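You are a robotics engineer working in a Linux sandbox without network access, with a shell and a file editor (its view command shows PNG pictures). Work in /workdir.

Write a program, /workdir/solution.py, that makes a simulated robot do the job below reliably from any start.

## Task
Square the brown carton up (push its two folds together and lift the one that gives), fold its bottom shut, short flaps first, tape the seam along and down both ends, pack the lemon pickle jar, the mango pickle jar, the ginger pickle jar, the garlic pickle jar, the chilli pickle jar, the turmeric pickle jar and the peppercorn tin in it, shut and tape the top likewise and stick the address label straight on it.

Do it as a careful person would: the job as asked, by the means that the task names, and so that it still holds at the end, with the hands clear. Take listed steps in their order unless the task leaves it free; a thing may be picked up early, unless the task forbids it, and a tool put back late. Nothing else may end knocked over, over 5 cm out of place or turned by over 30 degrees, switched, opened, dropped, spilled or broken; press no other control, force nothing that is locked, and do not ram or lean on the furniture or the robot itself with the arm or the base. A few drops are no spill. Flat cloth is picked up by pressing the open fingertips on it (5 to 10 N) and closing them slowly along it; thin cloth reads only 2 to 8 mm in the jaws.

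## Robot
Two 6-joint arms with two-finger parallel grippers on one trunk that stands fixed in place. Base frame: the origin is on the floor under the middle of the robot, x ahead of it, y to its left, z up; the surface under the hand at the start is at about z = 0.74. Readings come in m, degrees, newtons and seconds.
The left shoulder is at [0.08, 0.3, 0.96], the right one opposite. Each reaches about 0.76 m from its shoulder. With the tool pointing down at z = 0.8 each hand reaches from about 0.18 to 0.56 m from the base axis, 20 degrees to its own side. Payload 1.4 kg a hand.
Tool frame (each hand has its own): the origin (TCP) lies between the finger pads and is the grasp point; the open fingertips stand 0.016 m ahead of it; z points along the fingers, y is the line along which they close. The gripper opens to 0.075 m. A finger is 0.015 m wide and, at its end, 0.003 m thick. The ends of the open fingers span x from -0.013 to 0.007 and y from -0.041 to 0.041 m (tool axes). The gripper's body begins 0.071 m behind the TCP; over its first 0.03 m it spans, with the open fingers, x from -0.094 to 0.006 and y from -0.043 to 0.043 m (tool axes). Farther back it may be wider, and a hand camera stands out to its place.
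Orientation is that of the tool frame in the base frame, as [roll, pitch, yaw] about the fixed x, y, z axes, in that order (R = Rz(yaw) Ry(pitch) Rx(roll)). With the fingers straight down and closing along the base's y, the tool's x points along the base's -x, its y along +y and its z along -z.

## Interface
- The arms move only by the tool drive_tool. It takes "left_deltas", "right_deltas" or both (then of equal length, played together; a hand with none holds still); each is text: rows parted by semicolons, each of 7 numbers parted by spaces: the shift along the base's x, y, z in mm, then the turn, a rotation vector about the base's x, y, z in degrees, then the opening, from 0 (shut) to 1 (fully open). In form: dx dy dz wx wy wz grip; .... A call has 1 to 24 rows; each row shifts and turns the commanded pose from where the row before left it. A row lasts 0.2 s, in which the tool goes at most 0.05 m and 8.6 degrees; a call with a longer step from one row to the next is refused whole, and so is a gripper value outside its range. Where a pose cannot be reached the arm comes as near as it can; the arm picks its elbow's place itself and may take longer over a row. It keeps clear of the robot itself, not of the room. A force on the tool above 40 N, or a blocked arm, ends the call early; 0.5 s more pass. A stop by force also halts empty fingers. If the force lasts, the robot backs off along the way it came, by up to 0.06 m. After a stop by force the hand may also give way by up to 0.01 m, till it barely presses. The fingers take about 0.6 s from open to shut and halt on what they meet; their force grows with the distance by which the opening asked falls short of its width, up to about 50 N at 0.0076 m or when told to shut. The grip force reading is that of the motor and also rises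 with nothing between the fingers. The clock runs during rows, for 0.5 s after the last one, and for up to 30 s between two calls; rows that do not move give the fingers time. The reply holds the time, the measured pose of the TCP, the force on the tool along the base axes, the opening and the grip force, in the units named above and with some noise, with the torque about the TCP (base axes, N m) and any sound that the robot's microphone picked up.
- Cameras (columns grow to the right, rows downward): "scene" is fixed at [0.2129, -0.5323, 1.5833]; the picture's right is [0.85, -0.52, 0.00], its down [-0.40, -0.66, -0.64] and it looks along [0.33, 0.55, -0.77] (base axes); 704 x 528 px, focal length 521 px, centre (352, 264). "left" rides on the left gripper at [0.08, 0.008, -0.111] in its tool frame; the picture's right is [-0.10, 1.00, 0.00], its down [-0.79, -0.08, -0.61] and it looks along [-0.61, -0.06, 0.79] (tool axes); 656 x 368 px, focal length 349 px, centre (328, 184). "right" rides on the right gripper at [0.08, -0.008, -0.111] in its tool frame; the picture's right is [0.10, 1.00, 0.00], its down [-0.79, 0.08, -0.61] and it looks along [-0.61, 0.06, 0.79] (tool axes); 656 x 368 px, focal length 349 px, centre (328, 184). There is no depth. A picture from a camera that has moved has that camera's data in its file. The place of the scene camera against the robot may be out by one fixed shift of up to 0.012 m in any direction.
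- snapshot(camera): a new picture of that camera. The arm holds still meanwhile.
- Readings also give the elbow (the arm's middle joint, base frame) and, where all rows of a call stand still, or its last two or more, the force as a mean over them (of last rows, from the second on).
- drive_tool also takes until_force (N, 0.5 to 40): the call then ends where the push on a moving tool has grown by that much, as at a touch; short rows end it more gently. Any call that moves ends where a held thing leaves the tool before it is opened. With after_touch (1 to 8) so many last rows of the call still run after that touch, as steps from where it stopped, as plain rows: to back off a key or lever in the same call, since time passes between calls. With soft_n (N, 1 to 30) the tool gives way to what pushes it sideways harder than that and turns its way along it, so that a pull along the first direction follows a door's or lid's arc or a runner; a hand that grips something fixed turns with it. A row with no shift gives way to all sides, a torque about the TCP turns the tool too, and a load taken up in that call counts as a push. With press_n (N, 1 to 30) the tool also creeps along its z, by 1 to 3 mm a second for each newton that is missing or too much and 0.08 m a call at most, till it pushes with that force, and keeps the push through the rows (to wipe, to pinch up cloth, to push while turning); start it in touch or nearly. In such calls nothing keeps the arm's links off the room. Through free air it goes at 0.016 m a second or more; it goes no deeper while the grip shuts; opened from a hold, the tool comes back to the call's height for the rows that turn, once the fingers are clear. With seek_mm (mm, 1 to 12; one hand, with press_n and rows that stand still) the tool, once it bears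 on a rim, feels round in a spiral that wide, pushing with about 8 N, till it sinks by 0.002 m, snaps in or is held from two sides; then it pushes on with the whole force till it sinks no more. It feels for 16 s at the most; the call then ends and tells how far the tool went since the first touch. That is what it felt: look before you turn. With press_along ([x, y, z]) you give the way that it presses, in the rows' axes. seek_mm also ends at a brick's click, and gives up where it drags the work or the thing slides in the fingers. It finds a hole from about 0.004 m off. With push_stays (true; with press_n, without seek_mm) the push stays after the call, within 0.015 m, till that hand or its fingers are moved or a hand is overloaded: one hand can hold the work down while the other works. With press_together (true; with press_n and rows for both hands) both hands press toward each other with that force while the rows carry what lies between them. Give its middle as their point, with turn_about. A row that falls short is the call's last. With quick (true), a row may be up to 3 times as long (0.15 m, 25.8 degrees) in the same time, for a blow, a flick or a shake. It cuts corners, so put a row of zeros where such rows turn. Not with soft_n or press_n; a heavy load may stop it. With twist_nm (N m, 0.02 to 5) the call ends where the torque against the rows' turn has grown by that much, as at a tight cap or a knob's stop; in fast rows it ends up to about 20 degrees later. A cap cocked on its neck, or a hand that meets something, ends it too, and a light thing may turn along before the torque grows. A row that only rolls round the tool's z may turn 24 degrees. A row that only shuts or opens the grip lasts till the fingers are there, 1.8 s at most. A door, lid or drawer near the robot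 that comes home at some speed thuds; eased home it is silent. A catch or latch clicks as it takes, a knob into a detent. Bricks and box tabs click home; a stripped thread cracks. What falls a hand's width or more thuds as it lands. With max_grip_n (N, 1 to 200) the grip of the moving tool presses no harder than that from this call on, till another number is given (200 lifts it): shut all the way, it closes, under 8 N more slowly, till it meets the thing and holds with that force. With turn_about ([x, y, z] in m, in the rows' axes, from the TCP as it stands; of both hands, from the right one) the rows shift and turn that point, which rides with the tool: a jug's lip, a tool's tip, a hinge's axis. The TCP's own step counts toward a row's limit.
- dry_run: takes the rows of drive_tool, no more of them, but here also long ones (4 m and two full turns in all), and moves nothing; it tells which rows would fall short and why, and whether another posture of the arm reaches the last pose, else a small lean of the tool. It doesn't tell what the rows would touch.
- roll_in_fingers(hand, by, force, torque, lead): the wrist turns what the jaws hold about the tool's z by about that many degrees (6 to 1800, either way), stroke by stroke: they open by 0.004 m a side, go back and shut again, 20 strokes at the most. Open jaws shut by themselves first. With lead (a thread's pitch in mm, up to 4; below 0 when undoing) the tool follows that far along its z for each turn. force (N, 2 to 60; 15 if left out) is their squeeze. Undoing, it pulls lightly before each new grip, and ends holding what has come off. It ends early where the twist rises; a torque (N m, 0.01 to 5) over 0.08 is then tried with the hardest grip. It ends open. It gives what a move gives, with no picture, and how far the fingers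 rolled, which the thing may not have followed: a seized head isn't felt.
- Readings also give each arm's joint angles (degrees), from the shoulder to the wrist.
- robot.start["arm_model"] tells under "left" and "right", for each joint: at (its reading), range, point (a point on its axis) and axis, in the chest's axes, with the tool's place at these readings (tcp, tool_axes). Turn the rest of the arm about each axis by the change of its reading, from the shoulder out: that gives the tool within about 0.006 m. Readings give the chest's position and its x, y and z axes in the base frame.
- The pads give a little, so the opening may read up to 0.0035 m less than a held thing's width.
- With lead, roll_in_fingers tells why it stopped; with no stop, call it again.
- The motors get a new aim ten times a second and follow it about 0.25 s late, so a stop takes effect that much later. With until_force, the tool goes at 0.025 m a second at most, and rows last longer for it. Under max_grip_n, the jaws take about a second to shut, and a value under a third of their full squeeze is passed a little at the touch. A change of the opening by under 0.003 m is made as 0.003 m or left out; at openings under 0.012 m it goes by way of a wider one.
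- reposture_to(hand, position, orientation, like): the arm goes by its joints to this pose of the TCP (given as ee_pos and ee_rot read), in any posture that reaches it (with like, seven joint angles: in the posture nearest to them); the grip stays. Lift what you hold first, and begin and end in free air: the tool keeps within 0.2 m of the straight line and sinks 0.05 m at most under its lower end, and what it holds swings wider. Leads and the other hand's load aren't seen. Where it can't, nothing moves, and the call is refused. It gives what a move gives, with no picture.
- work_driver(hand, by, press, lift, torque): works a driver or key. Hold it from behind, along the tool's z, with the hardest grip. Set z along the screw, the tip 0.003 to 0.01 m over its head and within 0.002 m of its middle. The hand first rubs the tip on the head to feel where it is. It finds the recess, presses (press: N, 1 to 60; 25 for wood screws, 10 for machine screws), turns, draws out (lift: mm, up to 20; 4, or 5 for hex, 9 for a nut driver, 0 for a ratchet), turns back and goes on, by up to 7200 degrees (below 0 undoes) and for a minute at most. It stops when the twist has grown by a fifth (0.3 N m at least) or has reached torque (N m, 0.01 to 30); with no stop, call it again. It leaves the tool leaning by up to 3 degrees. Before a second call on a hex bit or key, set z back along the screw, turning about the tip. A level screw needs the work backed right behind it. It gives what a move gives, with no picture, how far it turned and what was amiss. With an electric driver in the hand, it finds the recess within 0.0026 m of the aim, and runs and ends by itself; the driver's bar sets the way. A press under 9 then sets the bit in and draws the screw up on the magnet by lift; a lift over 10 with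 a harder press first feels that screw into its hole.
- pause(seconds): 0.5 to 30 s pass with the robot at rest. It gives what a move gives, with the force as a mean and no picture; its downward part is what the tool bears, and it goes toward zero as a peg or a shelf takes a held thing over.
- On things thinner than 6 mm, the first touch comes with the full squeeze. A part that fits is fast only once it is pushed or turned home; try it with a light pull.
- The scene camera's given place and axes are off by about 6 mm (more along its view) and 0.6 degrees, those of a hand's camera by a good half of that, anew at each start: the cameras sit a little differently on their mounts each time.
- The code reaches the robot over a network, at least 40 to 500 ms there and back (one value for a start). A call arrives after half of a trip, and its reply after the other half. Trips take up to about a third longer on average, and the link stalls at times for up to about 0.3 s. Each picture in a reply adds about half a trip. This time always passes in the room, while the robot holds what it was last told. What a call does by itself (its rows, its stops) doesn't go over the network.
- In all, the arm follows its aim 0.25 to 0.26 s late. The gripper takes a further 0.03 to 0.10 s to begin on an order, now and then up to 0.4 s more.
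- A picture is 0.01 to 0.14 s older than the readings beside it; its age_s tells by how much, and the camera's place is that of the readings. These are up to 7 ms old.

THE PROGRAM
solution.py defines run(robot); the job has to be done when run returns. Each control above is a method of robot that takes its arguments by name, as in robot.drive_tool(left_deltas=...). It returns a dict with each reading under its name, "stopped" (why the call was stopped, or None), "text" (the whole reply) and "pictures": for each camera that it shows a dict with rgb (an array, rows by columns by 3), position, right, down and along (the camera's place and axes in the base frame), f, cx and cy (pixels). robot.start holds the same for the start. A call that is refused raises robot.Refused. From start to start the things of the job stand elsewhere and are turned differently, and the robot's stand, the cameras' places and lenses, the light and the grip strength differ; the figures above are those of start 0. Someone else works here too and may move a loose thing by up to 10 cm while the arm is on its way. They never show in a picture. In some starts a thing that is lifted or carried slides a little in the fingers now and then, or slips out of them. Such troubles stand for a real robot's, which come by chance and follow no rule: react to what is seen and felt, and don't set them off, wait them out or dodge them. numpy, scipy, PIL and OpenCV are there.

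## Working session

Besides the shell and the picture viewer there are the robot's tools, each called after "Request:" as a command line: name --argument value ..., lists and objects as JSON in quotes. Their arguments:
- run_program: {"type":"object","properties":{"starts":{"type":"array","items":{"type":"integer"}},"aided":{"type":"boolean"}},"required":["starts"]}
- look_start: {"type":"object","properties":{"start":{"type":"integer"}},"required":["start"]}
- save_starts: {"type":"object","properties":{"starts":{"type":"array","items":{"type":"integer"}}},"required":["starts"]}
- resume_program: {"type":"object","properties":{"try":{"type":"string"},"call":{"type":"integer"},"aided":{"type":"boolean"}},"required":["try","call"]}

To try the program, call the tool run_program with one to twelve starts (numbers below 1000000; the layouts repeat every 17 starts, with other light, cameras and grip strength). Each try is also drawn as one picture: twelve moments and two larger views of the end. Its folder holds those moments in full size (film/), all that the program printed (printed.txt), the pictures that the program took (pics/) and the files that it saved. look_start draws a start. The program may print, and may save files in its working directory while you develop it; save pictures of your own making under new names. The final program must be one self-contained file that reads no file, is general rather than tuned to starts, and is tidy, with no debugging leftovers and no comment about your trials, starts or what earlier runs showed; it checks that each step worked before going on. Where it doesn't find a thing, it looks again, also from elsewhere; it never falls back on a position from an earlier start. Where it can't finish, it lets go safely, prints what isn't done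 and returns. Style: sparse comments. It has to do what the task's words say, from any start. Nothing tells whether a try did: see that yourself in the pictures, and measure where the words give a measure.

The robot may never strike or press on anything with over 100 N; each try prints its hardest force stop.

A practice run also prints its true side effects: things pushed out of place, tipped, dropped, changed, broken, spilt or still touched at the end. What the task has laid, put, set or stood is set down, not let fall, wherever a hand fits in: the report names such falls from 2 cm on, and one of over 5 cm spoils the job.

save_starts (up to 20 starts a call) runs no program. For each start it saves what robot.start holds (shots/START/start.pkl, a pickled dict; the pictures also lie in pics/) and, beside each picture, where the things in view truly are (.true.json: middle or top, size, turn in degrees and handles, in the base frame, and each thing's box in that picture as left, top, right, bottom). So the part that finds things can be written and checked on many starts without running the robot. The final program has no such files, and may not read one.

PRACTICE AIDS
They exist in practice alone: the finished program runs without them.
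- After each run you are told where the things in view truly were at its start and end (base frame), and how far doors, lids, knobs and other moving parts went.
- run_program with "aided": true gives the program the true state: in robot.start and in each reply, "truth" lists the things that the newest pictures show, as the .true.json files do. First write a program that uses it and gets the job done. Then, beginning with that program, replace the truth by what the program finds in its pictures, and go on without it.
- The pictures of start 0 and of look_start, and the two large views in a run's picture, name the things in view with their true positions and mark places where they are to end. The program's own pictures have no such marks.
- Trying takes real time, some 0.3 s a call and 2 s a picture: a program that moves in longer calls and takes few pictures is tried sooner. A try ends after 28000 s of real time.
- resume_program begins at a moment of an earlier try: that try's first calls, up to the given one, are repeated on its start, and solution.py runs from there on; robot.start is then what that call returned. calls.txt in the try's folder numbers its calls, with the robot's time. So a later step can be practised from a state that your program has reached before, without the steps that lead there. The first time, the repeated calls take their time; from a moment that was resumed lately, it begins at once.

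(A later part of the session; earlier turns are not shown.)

```bash
cd /workdir; cat dev/kin.py dev/shape.py
```

```text
import math
import numpy as np
import cv2
from scipy.spatial.transform import Rotation
from scipy.optimize import least_squares

L, R = 'left', 'right'
SIDE = {L: 1.0, R: -1.0}
OTHER = {L: R, R: L}
X, Y, Z = np.eye(3)
TABLE = 0.74


def vec(*a):
    return np.array(a, float)


def unit(v):
    v = np.asarray(v, float)
    return v / np.linalg.norm(v)


def rot(axis, deg):
    return Rotation.from_rotvec(unit(axis) * math.radians(deg)).as_matrix()


def rexp(v):
    return Rotation.from_rotvec(v).as_matrix()


def rlog(m):
    return Rotation.from_matrix(m).as_rotvec()


def angle_between(a, b):
    return math.degrees(np.linalg.norm(rlog(a @ b.T)))


def wrap(deg, period=360.0):
    return (deg + period / 2) % period - period / 2


def heading(deg):
    return vec(math.cos(math.radians(deg)), math.sin(math.radians(deg)), 0)


def bearing(v):
    return math.degrees(math.atan2(v[1], v[0]))


def tool_axes(z, x):
    """Tool orientation with the fingers along z and the camera side toward x."""
    z = unit(z)
    x = unit(np.asarray(x, float) - z * np.dot(x, z))
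    return np.column_stack([x, np.cross(z, x), z])


def down(yaw=0.0, lean=0.0):
    """Fingers down, the hand's back toward `yaw`, the fingertips leaning `lean` degrees that way."""
    return rot(Z, yaw) @ rot(Y, -lean) @ tool_axes(-Z, -X)


class Pose:
    def __init__(self, p=(0, 0, 0), r=None):
        self.p = np.array(p, float)
        self.r = np.eye(3) if r is None else np.array(r, float)

    def __matmul__(self, o):
        if isinstance(o, Pose):
            return Pose(self.p + self.r @ o.p, self.r @ o.r)
        return np.asarray(o, float) @ self.r.T + self.p

    def inv(self):
        return Pose(-self.r.T @ self.p, self.r.T)

    def shifted(self, v):
        return Pose(self.p + v, self.r)

    def turned(self, m, about=None):
        c = self.p if about is None else np.asarray(about, float)
        return Pose(c + m @ (self.p - c), m @ self.r)

    def toward(self, o, t):
        return Pose(self.p + t * (o.p - self.p), rexp(t * rlog(o.r @ self.r.T)) @ self.r)

    def __repr__(self):
        return 'Pose(%s, z%s x%s)' % (np.round(self.p, 4), np.round(self.r[:, 2], 3), np.round(self.r[:, 0], 3))


# Joints: base yaw (to the left), shoulder, elbow, wrist pitch, wrist yaw (to the left), roll.
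UPPER, FORE, FORE_TILT, WRIST = 0.264, math.hypot(0.245, 0.06), math.degrees(math.atan2(0.06, 0.245)), 0.074
WRIST_TO_TCP, TIP = vec(0.044, 0, 0.1663), vec(-0.003, 0, 0.016)
Q_LOW = vec(-148, -88, 2, -88, -88, -118)
Q_HIGH = vec(148, 118, 175, 88, 88, 118)
BACKLASH = vec(0.155, 0.06, 0.03, 0.03, 0.07, 0.06)

# How far each arm's joints (degrees) and foot (m) lie from where they are read, and whether it sags; the survey finds it.
AS_READ = np.zeros(10)
ERROR = {L: AS_READ, R: AS_READ}


def joints_from_reading(hand, a):
    s = -SIDE[hand]
    return vec(s * a[0], a[1], a[3], a[4], -s * (a[5] - 90), s * a[6])


def reading_from_joints(hand, q):
    s = -SIDE[hand]
    return [s * q[0], q[1], 0.0, q[2], q[3], 90 - s * q[4], s * q[5]]


def _turn(i, deg):
    c, s = math.cos(math.radians(deg)), math.sin(math.radians(deg))
    if i == 0:
        return np.array([[1, 0, 0], [0, c, -s], [0, s, c]])
    if i == 1:
        return np.array([[c, 0, s], [0, 1, 0], [-s, 0, c]])
    return np.array([[c, -s, 0], [s, c, 0], [0, 0, 1]])


def foot(hand):
    return vec(0.06, 0.3 * SIDE[hand], 0.96)


def offsets(q, error):
    sag = vec(0, 0.4 * math.sin(math.radians(q[1])) - 0.25, 0, 0.75 * math.sin(math.radians(q[1] + q[2] + q[3])), 0, 0)
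    return error[:6] + error[9] * sag


def chain(hand, q, error=None):
    """The tool's pose, and a point on and the direction of each joint's axis."""
    error = ERROR[hand] if error is None else error
    q, base = q + offsets(q, error), foot(hand) + error[6:9]
    r1 = _turn(2, q[0])
    shoulder = base + 0.02 * r1[:, 0]
    r2 = r1 @ _turn(1, q[1])
    elbow = shoulder + UPPER * r2[:, 2]
    r3 = r2 @ _turn(1, q[2] - 90)
    pitch = elbow + r3 @ vec(0.245, 0, 0.06)
    r4 = r3 @ _turn(1, q[3])
    wrist = pitch + WRIST * r4[:, 0]
    r5 = r4 @ _turn(2, q[4])
    r6 = r5 @ _turn(0, q[5]) @ np.array([[0, 0, 1], [0, 1, 0], [-1, 0, 0]])
    points = np.array([base, shoulder, elbow, pitch, wrist, wrist])
    axes = np.array([Z, r1[:, 1], r1[:, 1], r1[:, 1], r4[:, 2], r5[:, 0]])
    return Pose(wrist + r6 @ WRIST_TO_TCP, r6), points, axes


def fk(hand, q, error=None):
    return chain(hand, q, error)[0]


def ik(hand, pose, error=None):
    """Joint angles for a pose and the margin to the nearest joint limit in degrees (negative: out of reach)."""
    error = ERROR[hand] if error is None else error
    w = pose.p - pose.r @ WRIST_TO_TCP - foot(hand) - error[6:9]
    q1 = bearing(w)
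    m = _turn(2, -q1) @ pose.r
    zx, zy, zz = m[:, 2]
    q5 = math.degrees(math.asin(max(-1.0, min(1.0, zy))))
    dip = math.degrees(math.atan2(-zz, zx))
    a = math.hypot(w[0], w[1]) - 0.02 - WRIST * math.cos(math.radians(dip))
    b = w[2] + WRIST * math.sin(math.radians(dip))
    d = math.hypot(a, b)
    c = (d * d - UPPER ** 2 - FORE ** 2) / (2 * UPPER * FORE)
    bend = math.acos(max(-1.0, min(1.0, c)))
    q2 = math.degrees(math.atan2(a, b) - math.atan2(FORE * math.sin(bend), UPPER + FORE * math.cos(bend)))
    q3 = math.degrees(bend) + FORE_TILT
    q4 = wrap(dip + 90 - q2 - q3)
    rest = (_turn(1, dip) @ _turn(2, q5)).T @ m
    q6 = math.degrees(math.atan2(rest[2, 1], rest[1, 1]))
    q = vec(q1, q2, q3, q4, q5, q6)
    q = q - offsets(q - error[:6], error)
    margin = min((q - Q_LOW).min(), (Q_HIGH - q).min(), (UPPER + FORE - 0.004 - d) * 500)
    return q, margin


def jacobian(hand, q, point=None):
    pose, points, axes = chain(hand, q)
    p = pose.p if point is None else point
    return np.vstack([np.cross(axes, p - points).T, axes.T])


def tip_pose(point, r, tip=TIP):
    """The tool's pose that puts the fingertips at a point."""
    return Pose(np.asarray(point, float) - r @ tip, r)


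STIFFNESS = vec(80, 80, 80, 20, 10, 10)


def friction(q):
    """How many degrees each joint stays behind its command; the shoulder's grow with its load."""
    return vec(0.22, 0.5 + 0.65 * math.sin(math.radians(q[1])), 0.55, 0.3, 0.4, 0.35)


def loaded(hand, pose, force, point=None):
    """The command that makes the soft arm push with a force while it stands at the pose."""
    q = ik(hand, pose)[0]
    torque = jacobian(hand, q, point)[:3].T @ np.asarray(force, float)
    return fk(hand, q + np.degrees(torque / STIFFNESS))


def camera_mount(hand):
    s = SIDE[hand]
    axes = np.column_stack([(-0.097 * s, 0.995, 0), (-0.788, -0.077 * s, -0.611), (-0.608, -0.06 * s, 0.792)])
    return Pose((0.0803, 0.008 * s, -0.110), Rotation.from_matrix(axes).as_matrix())


def viewing(hand, eye, target, below):
    """The tool's pose that puts its camera at `eye`, looking at `target`, the picture's down toward `below`."""
    along = unit(np.asarray(target, float) - eye)
    d = unit(np.asarray(below, float) - along * np.dot(below, along))
    return Pose(eye, np.column_stack([np.cross(d, along), d, along])) @ camera_mount(hand).inv()
from kin import *
import functools
import heapq
import itertools

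TRUNK = (Pose((0.045, 0, 0.86)), vec(0.115, 0.48, 0.03))
TOP = (Pose((0.5, 0, TABLE - 0.5)), vec(0.34, 1.0, 0.5))
NO_BALLS = np.zeros((0, 4))


@functools.lru_cache(None)
def tool_balls(opening):
    """Balls (x, y, z, radius) that cover the gripper and its camera, in the tool's frame."""
    balls = []
    for side in (-1, 1):
        for back, reach, rib in ((0.002, 0.008, 0.003), (0.015, 0.014, 0.005), (0.03, 0.023, 0.008), (0.045, 0.035, 0.012),
                                 (0.06, 0.052, 0.016), (0.078, 0.08, 0.02)):
            r = rib / 2 + 0.001
            balls += [(x, side * (opening + rib) / 2, 0.016 - back, r) for x in np.linspace(0.007 - r, r - reach, 2 + int(reach / 0.02))]
    balls += [(x, y, -0.086, 0.016) for x in (-0.009, -0.044, -0.079) for y in (-0.03, 0, 0.03)]
    balls += [(-0.044, 0, z, 0.036) for z in (-0.11, -0.14, -0.166)]
    return np.array(balls + [(0.02, 0, -0.11, 0.008), (0.045, 0, -0.11, 0.008), (0.08, 0, -0.111, 0.02)])


def moved(pose, balls):
    return np.column_stack([pose @ balls[:, :3], balls[:, 3]])


def hand_balls(pose, opening):
    return moved(pose, tool_balls(round(opening, 3)))


def link_balls(points, axes):
    _, shoulder, elbow, pitch, wrist, _ = points
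    knee = elbow + 0.06 * np.cross(rot(axes[2], FORE_TILT) @ unit(pitch - elbow), axes[2])
    balls = [(*(shoulder + (elbow - shoulder) * t), 0.045) for t in (0.3, 0.55, 0.8, 1.0)]
    balls += [(*(knee + (pitch - knee) * t), 0.04) for t in (0.15, 0.45, 0.75)]
    return np.array(balls + [(*pitch, 0.045), (*(pitch + wrist) / 2, 0.045), (*wrist, 0.045), (*(wrist + 0.06 * axes[4]), 0.04)])


def arm_balls(hand, pose):
    return link_balls(*chain(hand, ik(hand, pose)[0])[1:])


def all_balls(hand, pose, opening=0.0):
    return np.vstack([hand_balls(pose, opening), arm_balls(hand, pose)])


def gap(a, b):
    return (np.linalg.norm(a[:, None, :3] - b[None, :, :3], axis=2) - a[:, None, 3] - b[None, :, 3]).min()


def clearance(points, radii, blocks):
    """The least distance of balls from blocks, each a frame and its half sizes."""
    origins, axes, halves = (np.array(part) for part in zip(*((f.p, f.r, half) for f, half in blocks)))
    d = np.abs(np.einsum('...nbi,bij->...nbj', points[..., None, :] - origins, axes)) - halves
    return (np.linalg.norm(np.maximum(d, 0), axis=-1) + np.minimum(d.max(-1), 0) - radii[:, None]).min((-1, -2))


def beyond(point, normal):
    """The half space on the far side of an upright plane, as a block."""
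    return Pose(point + normal, np.column_stack([normal, np.cross(Z, normal), Z])), vec(1, 2, 2)


def board(front, left=0.24):
    """The instruction board at the back of the table, as a block."""
    return Pose((front + 0.25, (left - 0.24) / 2, 0.9), rot(Y, 8)), vec(0.23, (left + 0.24) / 2, 0.18)


def eased(hand, pose, margin=8.0, about=TIP):
    """The pose, turned about a point of the tool as little as keeps the joints off their limits and the camera off the trunk."""
    def lack(turned):
        q, least = ik(hand, turned)
        lens = np.maximum(np.abs(turned @ vec(0.08, 0, -0.111) - TRUNK[0].p) - TRUNK[1], 0)
        return np.maximum(margin - np.r_[q - Q_LOW, Q_HIGH - q, least, 600 * (np.linalg.norm(lens) - 0.026)], 0)

    def misfit(v):
        return np.r_[np.degrees(v), 8 * lack(pose.turned(rexp(v), pose @ about))]

    if not lack(pose).any():
        return pose
    return pose.turned(rexp(least_squares(misfit, np.zeros(3), x_scale=0.1, max_nfev=40).x), pose @ about)


def route(hand, start, goal, blocks, other, opening, held=NO_BALLS, spare=0.025):
    """Poses to swing through from start to goal, clear of the blocks and the other arm; None if there is no way."""
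    carried = np.vstack([tool_balls(round(opening, 3)), held])
    weight = vec(1, 1, 0.7, 0.4, 0.35, 0.25)

    def room(q):
        pose, points, axes = chain(hand, q)
        arm = link_balls(points, axes)
        balls = np.vstack([moved(pose, carried), arm[4:]])
        free = min(clearance(balls[:, :3], balls[:, 3], blocks + [TRUNK, TOP]), gap(np.vstack([balls, arm[:4]]), other) - 0.025)
        return min(free, gap(balls[:len(carried)], arm[:3]))

    ends = [ik(hand, pose)[0] for pose in (start, goal)]
    near = [min(room(q), spare) - 0.002 for q in ends]
    if gap(moved(goal, carried), other) < 0:
        return None

    def fits(q):
        return room(q) > min([spare] + [least + 0.0008 * np.linalg.norm((q - end) * weight) for least, end in zip(near, ends)])

    def clear(a, b):
        ts = np.linspace(0, 1, 3 + int(np.linalg.norm((b - a) * weight) / 2.2))[1:-1]
        return all(fits(a + (b - a) * t) for t in ts[np.argsort(np.arange(len(ts)) * 0.618 % 1)])

    if clear(*ends):
        return [goal]
    nodes, random = list(ends), np.random.default_rng(0)
    for pose, q in zip((start, goal), ends):
        away = [d * way for d in (0.04, 0.09, 0.15) for way in (Z, -pose.r[:, 2], unit(Z - pose.r[:, 2] + 1e-6))]
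        nodes += [ik(hand, pose.shifted(v))[0] for v in away] + [q - vec(0, d, 0, 0, 0, 0) for d in (12, 24, 36)]
    known = {}
    for batch in range(4):
        for _ in range(40 * batch):
            t = random.choice([0, random.random(), 1])
            nodes.append(ends[0] + (ends[1] - ends[0]) * t + random.normal((0, -18, 0, 0, 0, 0), 15) * random.random() * 1.6)
        nodes = ends + [q for q in nodes[2:] if min((q - Q_LOW).min(), (Q_HIGH - q).min()) > 5 and fits(q)]
        length = np.linalg.norm((np.array(nodes)[:, None] - np.array(nodes)) * weight, axis=2) + 6
        queue, done = [(0.0, 0.0, [0])], set()
        while queue:
            _, cost, path = heapq.heappop(queue)
            i = path[-1]
            if i in done:
                continue
            if i:
                key = (tuple(nodes[path[-2]]), tuple(nodes[i]))
                if key not in known:
                    known[key] = clear(nodes[path[-2]], nodes[i])
                if not known[key]:
                    continue
            if i == 1:
                return [fk(hand, nodes[k]) for k in path[1:-1]] + [goal]
            done.add(i)
            for k in np.r_[1, np.argsort(length[i])[1:14]]:
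                if k not in done:
                    heapq.heappush(queue, (cost + length[i, k] + length[k, 1], cost + length[i, k], path + [k]))
    return None
```

```bash
cd /workdir; cat dev/eyes.py dev/devtools.py
```

```text
from sight import *
from box import *
from gun import *
from jars import *

TIN = 'peppercorn tin'
GOODS = ['lemon pickle jar', 'mango pickle jar', 'ginger pickle jar', 'garlic pickle jar', 'chilli pickle jar', 'turmeric pickle jar', TIN]
TOPS = dict({name: TABLE + 0.07 for name in GOODS}, **{TIN: TABLE + 0.052, 'reel': TABLE + 0.056})
LID_R = 0.0226
# Hue, strength and purity of the coloured lids, as `lid_name` measures them.
LID_COLOURS = {GOODS[0]: (64, 0.2, 1.1), GOODS[1]: (133, -0.9, 0.7), GOODS[2]: (18, -1.1, 0.48), GOODS[4]: (1, 0.1, 1.15), GOODS[5]: (15.5, 0.25, 1.05)}
# Tool positions and `hand_axes` from which the two cameras see the whole table with the wrists turned many ways.
SURVEY = {L: [((0.35, 0.15, 1.05), (15, 30, -60)), ((0.45, 0.2, 0.95), (-90, 45, 180)), ((0.35, 0.15, 1.1), (-60, 45, -75)),
              ((0.3, 0.1, 1.05), (15, 45, 165)), ((0.4, 0.35, 1.0), (60, 15, 105))],
          R: [((0.4, 0.0, 0.95), (105, 30, 150)), ((0.3, -0.15, 1.05), (15, 30, 75)), ((0.4, -0.35, 0.95), (45, 45, 150)),
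              ((0.5, -0.3, 1.05), (-30, 30, -60)), ((0.5, -0.35, 1.0), (-60, 30, -165))]}
WATCH = {L: Pose((0.25, 0.3, 1.1), hand_axes(0, 45, 45)), R: Pose((0.4, -0.4, 1.1), hand_axes(30, 45, -45))}


def lid_name(radius, colour, grey):
    """Tells the goods apart by the lid's colour against the table's; a sheen leaves the hue of linear light as it is."""
    light = np.exp(2.2 * (colour - grey))
    chroma = light[:2] - light[1:]
    purity = np.linalg.norm(colour[:2] - colour[1:])
    if purity < 0.13:
        return GOODS[3] if (colour.mean() - grey + 0.05) / 0.2 + (radius - 0.0214) / 0.0015 > 0 else TIN
    features = vec(bearing(chroma), math.log(np.linalg.norm(chroma)), purity)
    miss = {name: np.linalg.norm((features - own) / (5, 0.6, 0.3)) for name, own in LID_COLOURS.items()}
    name = min(miss, key=miss.get)
    return name if miss[name] < 3.6 else None


def lids(view, area=(0.15, 0.8, -0.2, 0.58), rise=0.0):
    """The lids in a picture, as (name, pixel)."""
    grey = view.table_colour()
    grey = 5.0 if grey is None else grey.mean()
    found = [(lid_name(radius, colour, grey), view.project(middle)) for _, middle, radius, colour in discs(view, TOPS[GOODS[0]] + rise, LID_R, area)]
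    return [lid for lid in found if lid[0]]


def lid_near(view, name, top):
    """The middle of a lid that a close picture shows about where it is expected."""
    radius = 0.0205 if name == TIN else LID_R
    rims = [rim_of(view, top + d, radius) for d in [0 * X] + [0.009 * heading(a) for a in range(0, 360, 60)]]
    rims = [rim for rim in rims if rim[0] > 0.5 and 0.88 < rim[2] / radius < 1.12]
    return max(rims, key=lambda rim: rim[0])[1] if rims else None


def reels(view, area=(0.3, 0.7, -0.62, -0.15)):
    """The red middle of the tape gun's reel, where a picture shows it."""
    return [('reel', view.project(middle)) for _, middle, _, colour in discs(view, TOPS['reel'], REEL_R, area, 0.45)
            if colour[0] - colour[1] > 0.55 and colour[1] - colour[2] < 0.3]


def arm_error(hand, v):
    """An arm's error from that of its joints and of its tool's place in the middle of its reach."""
    q = ik(hand, Pose((0.35, 0.2 * SIDE[hand], 0.9), down()), AS_READ)[0]
    return np.r_[v[:6], v[6:9] + fk(hand, q, AS_READ).p - fk(hand, q, np.r_[v[:6], 0, 0, 0, 0]).p, 1]


def calibrate(views):
    """Finds the errors of both arms and all cameras, the lids and the flat carton so that all pictures agree."""
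    sightings = [(view, name, uv) for view in views for name, uv in lids(view) + reels(view)]
    names = sorted({name for _, name, _ in sightings})
    places = []
    for name in names:
        points = np.array([view.on_plane(uv, TOPS[name]) for view, other, uv in sightings if other == name])
        places += list(points[np.minimum(np.linalg.norm(points[:, None] - points, axis=2), 0.06).sum(1).argmin(), :2])
    arm = np.r_[0.45, 0.5, 0.7, 2, 1.5, 2.7, [0.003] * 3, [0.0015] * 3, [0.005] * 3]
    spread = np.r_[arm, arm, [0.012] * 3, [0.008] * 3, 0.3, 0.3, 100, [0.3] * len(places)]
    start = np.r_[np.zeros(36), 0.42, 0.02, 95, places]

    def apply(v):
        errors = {L: arm_error(L, v), R: arm_error(R, v[15:])}
        lenses = {L: v[9:15], R: v[24:30], 'scene': v[30:36]}
        for view in views:
            view.correct(errors.get(view.name), lenses[view.name])
        return errors, lenses, {name: vec(*v[39 + 2 * k:41 + 2 * k], TOPS[name]) for k, name in enumerate(names)}

    def flat(v):
        return Carton(LYING, v, [2]).quads

    def misfit(scaled, matches, soft):
        v = start + scaled * spread
        spots = apply(v)[2]
        quads = flat(v[36:39])
        misses = np.concatenate([view.project(spots[name]) - uv for view, name, uv in sightings] + [0.45 * match(quads) for match in matches])
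        return np.r_[misses / (1 + (misses / soft) ** 2) ** 0.4, scaled]

    scaled = np.zeros(len(start))
    for reach, soft in ((0, 30), (0, 5), (12, 3), (5, 2)):
        v = start + scaled * spread
        apply(v)
        if reach == 12:
            v[36:39] = cover(views, 'tan', flat, [v[36:39]], (0.03, 0.03, 10), (1, 1, 300), 4)[1]
        matches = [outline_match(view, flat(v[36:39]), reach) for view in views] if reach else []
        scaled = least_squares(misfit, (v - start) / spread, args=(matches, soft), method='lm', ftol=1e-3, max_nfev=600).x
    errors, lenses, spots = apply(start + scaled * spread)
    misses = [(name, np.linalg.norm(view.project(spots[name]) - uv)) for view, name, uv in sightings]
    return errors, lenses, {name: spots[name] for name, miss in misses if miss < 4}, (start + scaled * spread)[36:39]


class Eyes(Rig):
    """What stands where on the table, as the three cameras show it."""

    def __init__(self, robot):
        super().__init__(robot)
        self.jars, self.packed, self.guesses = {}, [], []
        self.carton = self.gun = self.label = None
        self.fixtures = [(Pose((0.5, 0, TABLE)), vec(0.4, 1, 0.1)), board(0.6), beyond(0.47 * Y, Y)]

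    def furniture(self):
        blocks = self.fixtures + (self.carton.blocks if self.carton else [])
        return blocks + ([gun_block(self.gun)] if self.gun else []) + ([label_block(self.label)] if self.label else [])

    def obstacles(self):
        return self.furniture() + [jar_block(top) for top in self.jars.values()]

    def shoot(self, name):
        view = View(name, self.call('snapshot', camera=name)['pictures'][name], self.q.get(name), self.joints.get(name))
        if name in self.q:
            view.hide_fingers(self.width[name])
        return view

    def hide_arms(self, view):
        for hand in {L, R} - {view.name}:
            view.hide(self.body(hand, self.pose[hand]))
        return view

    def look(self, name):
        view = self.shoot(name)
        view.correct(ERROR.get(name), self.lenses[name])
        view.balance(self.casts[name])
        return self.hide_arms(view)

    def look_round(self, hand):
        """Views of a hand's half of the table from one place after another."""
        for point, axes in SURVEY[hand][::-1]:
            self.travel({OTHER[hand]: WATCH[OTHER[hand]], hand: Pose(vec(*point) + 0.03 * Z, hand_axes(*axes))})
            yield [self.look(hand), self.look('scene')]

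    def survey(self):
        views = []
        for hand in (L, R):
            self.place(hand, self.pose[hand])
        for pair in zip(SURVEY[L][::-1], SURVEY[R]):
            self.travel({h: Pose(point, hand_axes(*axes)) for h, (point, axes) in zip((L, R), pair)}, grip={L: 0, R: 0}, rest=1)
            views += [self.hide_arms(self.shoot(h)) for h in (L, R)]
        views.append(self.hide_arms(self.shoot('scene')))
        self.casts = {}
        for name in (L, R, 'scene'):
            colours = [view.table_colour() for view in views if view.name == name]
            self.casts[name] = np.median([c for c in colours if c is not None] or [np.full(3, 5.0)], 0)
        for view in views:
            view.balance(self.casts[view.name])
        errors, self.lenses, spots, place = calibrate(views)
        self.recalibrate(errors)
        self.jars = {name: spots[name] for name in GOODS if name in spots}
        self.carton = Carton(LYING, place, [2])
        if not self.fit_carton(views, [self.carton]):
            raise Trouble('the flat carton is not to be seen')
        self.find_gun(views)
        self.find_label(views)
        for name in GOODS:
            if name not in self.jars:
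                self.find_jar(name)
        self.fence()

    def fence(self):
        """Bounds the board, the side wall and the things beyond the tape gun by what was seen before them."""
        tops = list(self.jars.values())
        front = max([0.62] + [x + 0.04 for x, y, _ in tops if y < 0.2])
        left = min([0.24] + [y - 0.07 for x, y, _ in tops if y >= 0.2 and x + 0.04 > front])
        self.fixtures = [board(front, left), beyond(max([0.49] + [y + 0.06 for _, y, _ in tops]) * Y, Y),
                         (Pose((0.5, self.gun.p[1] - 0.45, TABLE)), vec(0.4, 0.3, 0.16))]

    def note_lids(self, view, lost=None):
        """Returns the goods that a view shows on the table, and takes note of any that has been moved."""
        seen, strays = {}, {}
        for name, uv in lids(view)[::-1]:
            same = [other for other, top in self.jars.items() if np.linalg.norm(view.on_plane(uv, top[2]) - top) < 0.018]
            if same:
                seen[same[0]] = view.on_plane(uv, TOPS[same[0]])
            elif name not in self.packed:
                strays[name] = view.on_plane(uv, TOPS[name])
        for name, top in strays.items():
            if name not in seen and (name == lost or np.linalg.norm(top - self.jars.get(name, top)) < 0.125):
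                self.jars[name] = seen[name] = top
        return seen

    def find_jar(self, name):
        for views in self.look_round(L):
            if any(name in self.note_lids(view, name) for view in views):
                return
        raise Trouble('the %s is not to be seen' % name)

    def find_gun(self, views, guess=None):
        for views in itertools.chain([views], self.look_round(R)):
            starts = [(*view.on_plane(uv, TOPS['reel'])[:2], yaw) for view in views for _, uv in reels(view) for yaw in range(-180, 180, 15)]
            starts += [(*(guess @ REEL)[:2], bearing(guess.r[:, 0]))] if guess else []
            if starts:
                _, v, share = cover(views, 'crimson', lambda v: gun_solids(gun_by_reel(*v)), starts, (0.008, 0.008, 4), (0.05, 0.05, 30), 1 + len(views) // 4)
                self.report('gun', v, share)
                if share > 0.7:
                    self.gun = gun_by_reel(*v)
                    return
        raise Trouble('the tape gun is not to be seen')

    def find_label(self, views):
        starts = list(itertools.product(np.arange(0.58, 0.88, 0.025), np.arange(-0.52, -0.16, 0.025), (-25, 0, 25)))
        for views in itertools.chain([views], self.look_round(R)):
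            views = [view for view in views if view.name != L]
            v = cover(views, 'dark', feeder_solids, starts, (0.02, 0.02, 15), (1, 1, 300), 6, holes=1)[1]
            _, v, share = cover(views, 'dark', feeder_solids, [v], (0.005, 0.005, 4), (1, 1, 300), holes=1)
            self.report('label', v, share)
            if share > 0.67:
                self.label = level(v[0], v[1], LABEL_Z, v[2])
                return
        raise Trouble('the address label is not to be seen')

    def fit_carton(self, views, guesses):
        """Takes over whichever guess at the carton can be brought to agree with the views best."""
        for view in views:
            view.hide([(*(top - Z * low), 0.028) for top in self.jars.values() for low in (0.012, 0.045)])
            view.hide(moved(self.gun, GUN_BALLS) if self.gun else [])
        fits = []
        for guess in guesses:
            def model(v):
                return Carton(guess.stance, v[:3], v[3:]).quads

            v, flaps = np.r_[guess.place, guess.angles], len(guess.angles)
            v = cover(views, 'tan', model, [v], [0.02, 0.02, 10] + [0] * flaps, [0.02, 0.02, 15] + [1] * flaps, 4)[1]
            fits.append((*cover(views, 'tan', model, [v], [0.006, 0.006, 3] + [24] * flaps, [0.02, 0.02, 15] + [12] * flaps), guess.stance))
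        _, v, share, stance = max(fits, key=lambda fit: fit[0])
        self.report('carton', v, share, stance)
        if share > 0.85:
            self.carton = Carton(stance, v[:3], v[3:])
            self.guesses = [self.carton]
        return share > 0.85

    def watch(self, *guesses):
        """Steps back and sees how the carton stands now; the guesses say what the last move may have made of it."""
        self.guesses += guesses
        self.travel(WATCH, grip={L: 0, R: 0}, rest=1)
        views = [self.look(name) for name in (L, R, 'scene')]
        if self.fit_carton(views, self.guesses):
            return views
        for more in self.look_round(R):
            if self.fit_carton(views + more, [guess.moved(guess.place + 0.06 * heading(a)) for guess in self.guesses for a in (0, 90, 180, 270)]):
                return views
        raise Trouble('the carton does not stand as it should')

    def report(self, *what):
        pass
import pickle, os, time, sys, traceback
import numpy as np
from job import *
import kin
np.set_printoptions(precision=3, suppress=True, linewidth=200)

class Spy:
    def __init__(self, robot, n=0):
        self._r = robot; self.last = None; self.n = n; self.start = robot.start; self.Refused = robot.Refused; self.truth = {}; self.when = {}
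        self.log = open('log.pkl', 'ab'); self.clock = robot.start.get('clock', 0); self.pic = 0
        self._t(robot.start)
    def _t(self, r):
        self.seen = {t['name']: t for t in r.get('truth', [])}
        self.truth.update(self.seen); self.when.update({n: self.n for n in self.seen}); self.clock = r.get('clock', self.clock)
    def __getattr__(self, name):
        def f(**a):
            r = getattr(self._r, name)(**a)
            self.n += 1
            self._t(r); self.last = r if "clock" in r else getattr(self, "last", None)
            rr = {k: v for k, v in r.items() if k != 'pictures'}
            pickle.dump((self.n, name, a, rr), self.log); self.log.flush()
            extra = {k: v for k, v in r.items() if 'reach' in k or k == 'heard' and v.replace('rip', '').strip(', ')}
            if extra: note('  [%d] %s' % (self.n, str(extra)[:200]))
            return r
        return f
    def fresh(self, back=3): return {n: t for n, t in self.truth.items() if self.when[n] > self.n - back}

def note(*a):
    with open('notes.txt', 'a') as f: print(*a, file=f)

_PIV = {'front bottom': (0, -0.078, -0.048), 'back bottom': (0, 0.078, -0.048), 'left bottom': (0.108, 0, -0.044), 'right bottom': (-0.108, 0, -0.044),
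        'front top': (0, -0.078, 0.048), 'back top': (0, 0.078, 0.048), 'left top': (0.108, 0, 0.044), 'right top': (-0.108, 0, 0.044)}

def true_box(seen):
    ab = [(p, seen['brown carton %s flap' % k]['pivot']) for k, p in _PIV.items() if 'brown carton %s flap' % k in seen]
    if len(ab) < 3: return None
    a, b = map(np.array, zip(*ab))
    r = Rotation.align_vectors(b - b.mean(0), a - a.mean(0))[0].as_matrix()
    return Pose(b.mean(0) - r @ a.mean(0), r)

def true_carton(seen, stance):
    """place and angles in the program's terms"""
    if stance == LYING:
        w = [t['now'] if 'back' not in n else 180 - t['now'] for n, t in seen.items() if 'wall' in n and 'now' in t][:1]; c = seen.get('brown carton')
        return np.r_[c['centre'][:2], c['yaw'] + 180, w] if c and w else None
    f = true_box(seen)
    if f is None: return None
    end = 'bottom' if stance == BOTTOM_UP else 'top'; rim = f @ vec(0, 0, -0.048 if end == 'bottom' else 0.048)
    u = f.r[:, 2] if stance == ON_END else f.r[:, 0] * np.sign(f.r[:, 0] @ heading(130))
    fr = Carton(stance, (*rim[:2], bearing(u))).frame; ang = []
    for out in ENDS + SIDES:
        c = [t['now'] for n, t in seen.items() if end + ' flap' in n and np.linalg.norm(fr @ (out * vec(.108, .078, 0)) - t['pivot']) < 0.04]
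        ang.append(c[0] if c else np.nan)
    return np.r_[rim[:2], bearing(u), ang]

def mm(v): return np.round(np.asarray(v) * 1000).astype(int).tolist()

class Dev(Job):
    looks = True
    def shoot(self, name):
        view = super().shoot(name); view.n = self.robot.n; return view
    def state(self):
        return {k: v for k, v in self.__dict__.items() if k not in ('robot', 'undo')}
    def keep(self, tag):
        pickle.dump((self.robot.n, self.state(), dict(kin.ERROR)), open('state_%s.pkl' % tag, 'wb'))
    def play(self, paths, *a, **k):
        try: return super().play(paths, *a, **k)
        finally:
            with open('moves.txt', 'a') as f: print('#%d' % self.robot.n, *['%s tip%s miss%s w%.0f' % (h[0], mm(self.tip(h)), mm(self.aim[h] @ TIP - self.tip(h)), self.width[h] * 1e3) for h in paths], file=f)
    def fit_carton(self, views, guesses):
        pickle.dump(([v.n for v in views], [v.pose for v in views], [np.packbits(v.usable > .5) for v in views], [(g.stance, g.place, g.angles) for g in guesses], self.casts, self.jars, self.gun, self.robot.fresh(len(views) + 6 * (len(views) > 6))), open('fits.pkl', 'ab'))
        self.nviews = len(views); return super().fit_carton(views, guesses)
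    def report(self, what, *a):
        s = self.robot; T = s.fresh(); out = ''
        if what == 'carton':
            v, share, stance = a; t = true_carton(s.fresh(self.nviews + 6 * (self.nviews > 6)), stance)
            out = '%s %s %s share %.2f' % (stance, mm(v[:2]), np.round(v[2:]), share) + ('' if t is None else ' ERR %s %.1f true %s' % (mm(v[:2] - t[:2]), v[2] - t[2], np.round(t[3:])))
        elif what == 'gun':
            g = gun_by_reel(*a[0]); t = s.truth.get('red tape gun'); out = '%s %.0f share %.2f' % (mm(g.p[:2]), a[0][2], a[1]) + (' ERR %s %.1f' % (mm((g.p - t['handles'][0])[:2]), a[0][2] - t['yaw']) if t else '')
        elif what == 'label':
            t = s.truth.get('address label'); out = '%s %.0f share %.2f' % (mm(a[0][:2]), a[0][2], a[1]) + (' ERR %s %.1f' % (mm(a[0][:2] - t['centre'][:2]), a[0][2] - t['yaw'] - 90) if t else '')
        elif what == 'lid':
            name, seen, top, lean = a; t = s.truth.get(name); out = '%s lean %d' % (name[:6], lean) + (' was %s now %s' % (mm((top - t['centre'])[:2]), None if seen is None else mm((seen - t['centre'])[:2])) if t else ' seen %s' % (seen is not None))
        elif what == 'roll': out = '%s %s' % (mm(a[:2]), mm(a[2]))
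        else:
            out = ' '.join(str(np.round(x, 4) if isinstance(x, (float, np.ndarray)) else x) for x in a)
            if self.looks and what in ('arc', 'pressed', 'hold', 'gun up', 'view', 'label up', 'label down'):
                for c in {'gun up': (L, R), 'view': (L, 'scene'), 'label up': (R, 'scene'), 'label down': (R, 'scene')}.get(what, ('scene',)): self.shoot(c)
                T = s.fresh(); t = true_carton(T, self.carton.stance)
                if t is not None: out += ' moved %s %s' % (mm(t[:2] - self.carton.place[:2]), np.round(t[3:]))
                t = T.get('address label')
                if t and 'label' in what: out += ' label %s yaw %.0f tilt %s' % (mm(self.carton.frame.inv() @ vec(*t['centre'])), wrap(t['yaw'] - 90 - self.carton.place[2], 180), t['tilt'])
        note('#%d %s %s' % (s.n, what, out))

class Abort(BaseException): pass

def play(robot, last=99, first=0, source=None, troubles=0):
    try: return _play(robot, last, first, source, troubles)
    except Abort: print('ABORTED')

def _play(robot, last, first, source, troubles):
    count = [0]
    if source:
        n, d, err = pickle.load(open('/workdir/runs/%s/state_%d.pkl' % (source, first), 'rb'))
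        g = Dev.__new__(Dev); g.__dict__.update(d); g.robot = Spy(robot, n); kin.ERROR.update(err)
    else: g = Dev(Spy(robot))
    for k, (what, step) in list(enumerate(STEPS))[first:last + 1]:
        g.keep(k); note('== %d %s: call %d t %.0f' % (k, what, g.robot.n, g.robot.clock))
        def logged(job):
            try: step(job)
            except Exception as e:
                note('!! #%d %s %s' % (g.robot.n, str(e)[:200], [f.lineno for f in traceback.extract_tb(e.__traceback__) if 'job.py' in f.filename]))
                count[0] += 1
                if count[0] > troubles:
                    for c in (L, R, 'scene'): job.shoot(c)
                    raise Abort
                raise
        if not g.attempt(logged): print('GAVE UP at', what); return g
    g.keep(k + 1); note('== end: call %d t %.0f' % (g.robot.n, g.robot.clock)); print('done to', what)
    return g

def revive(robot, source, state, n=0):
    _, d, err = pickle.load(open('/workdir/runs/%s/state_%s.pkl' % (source, state), 'rb'))
    g = Dev.__new__(Dev); g.__dict__.update(d); g.robot = Spy(robot, n); kin.ERROR.update(err); g.read(robot.start)
    for h in (L, R): g.place(h, g.pose[h]); g.grip[h] = min(1, g.width[h] / 0.0745)
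    return g
```

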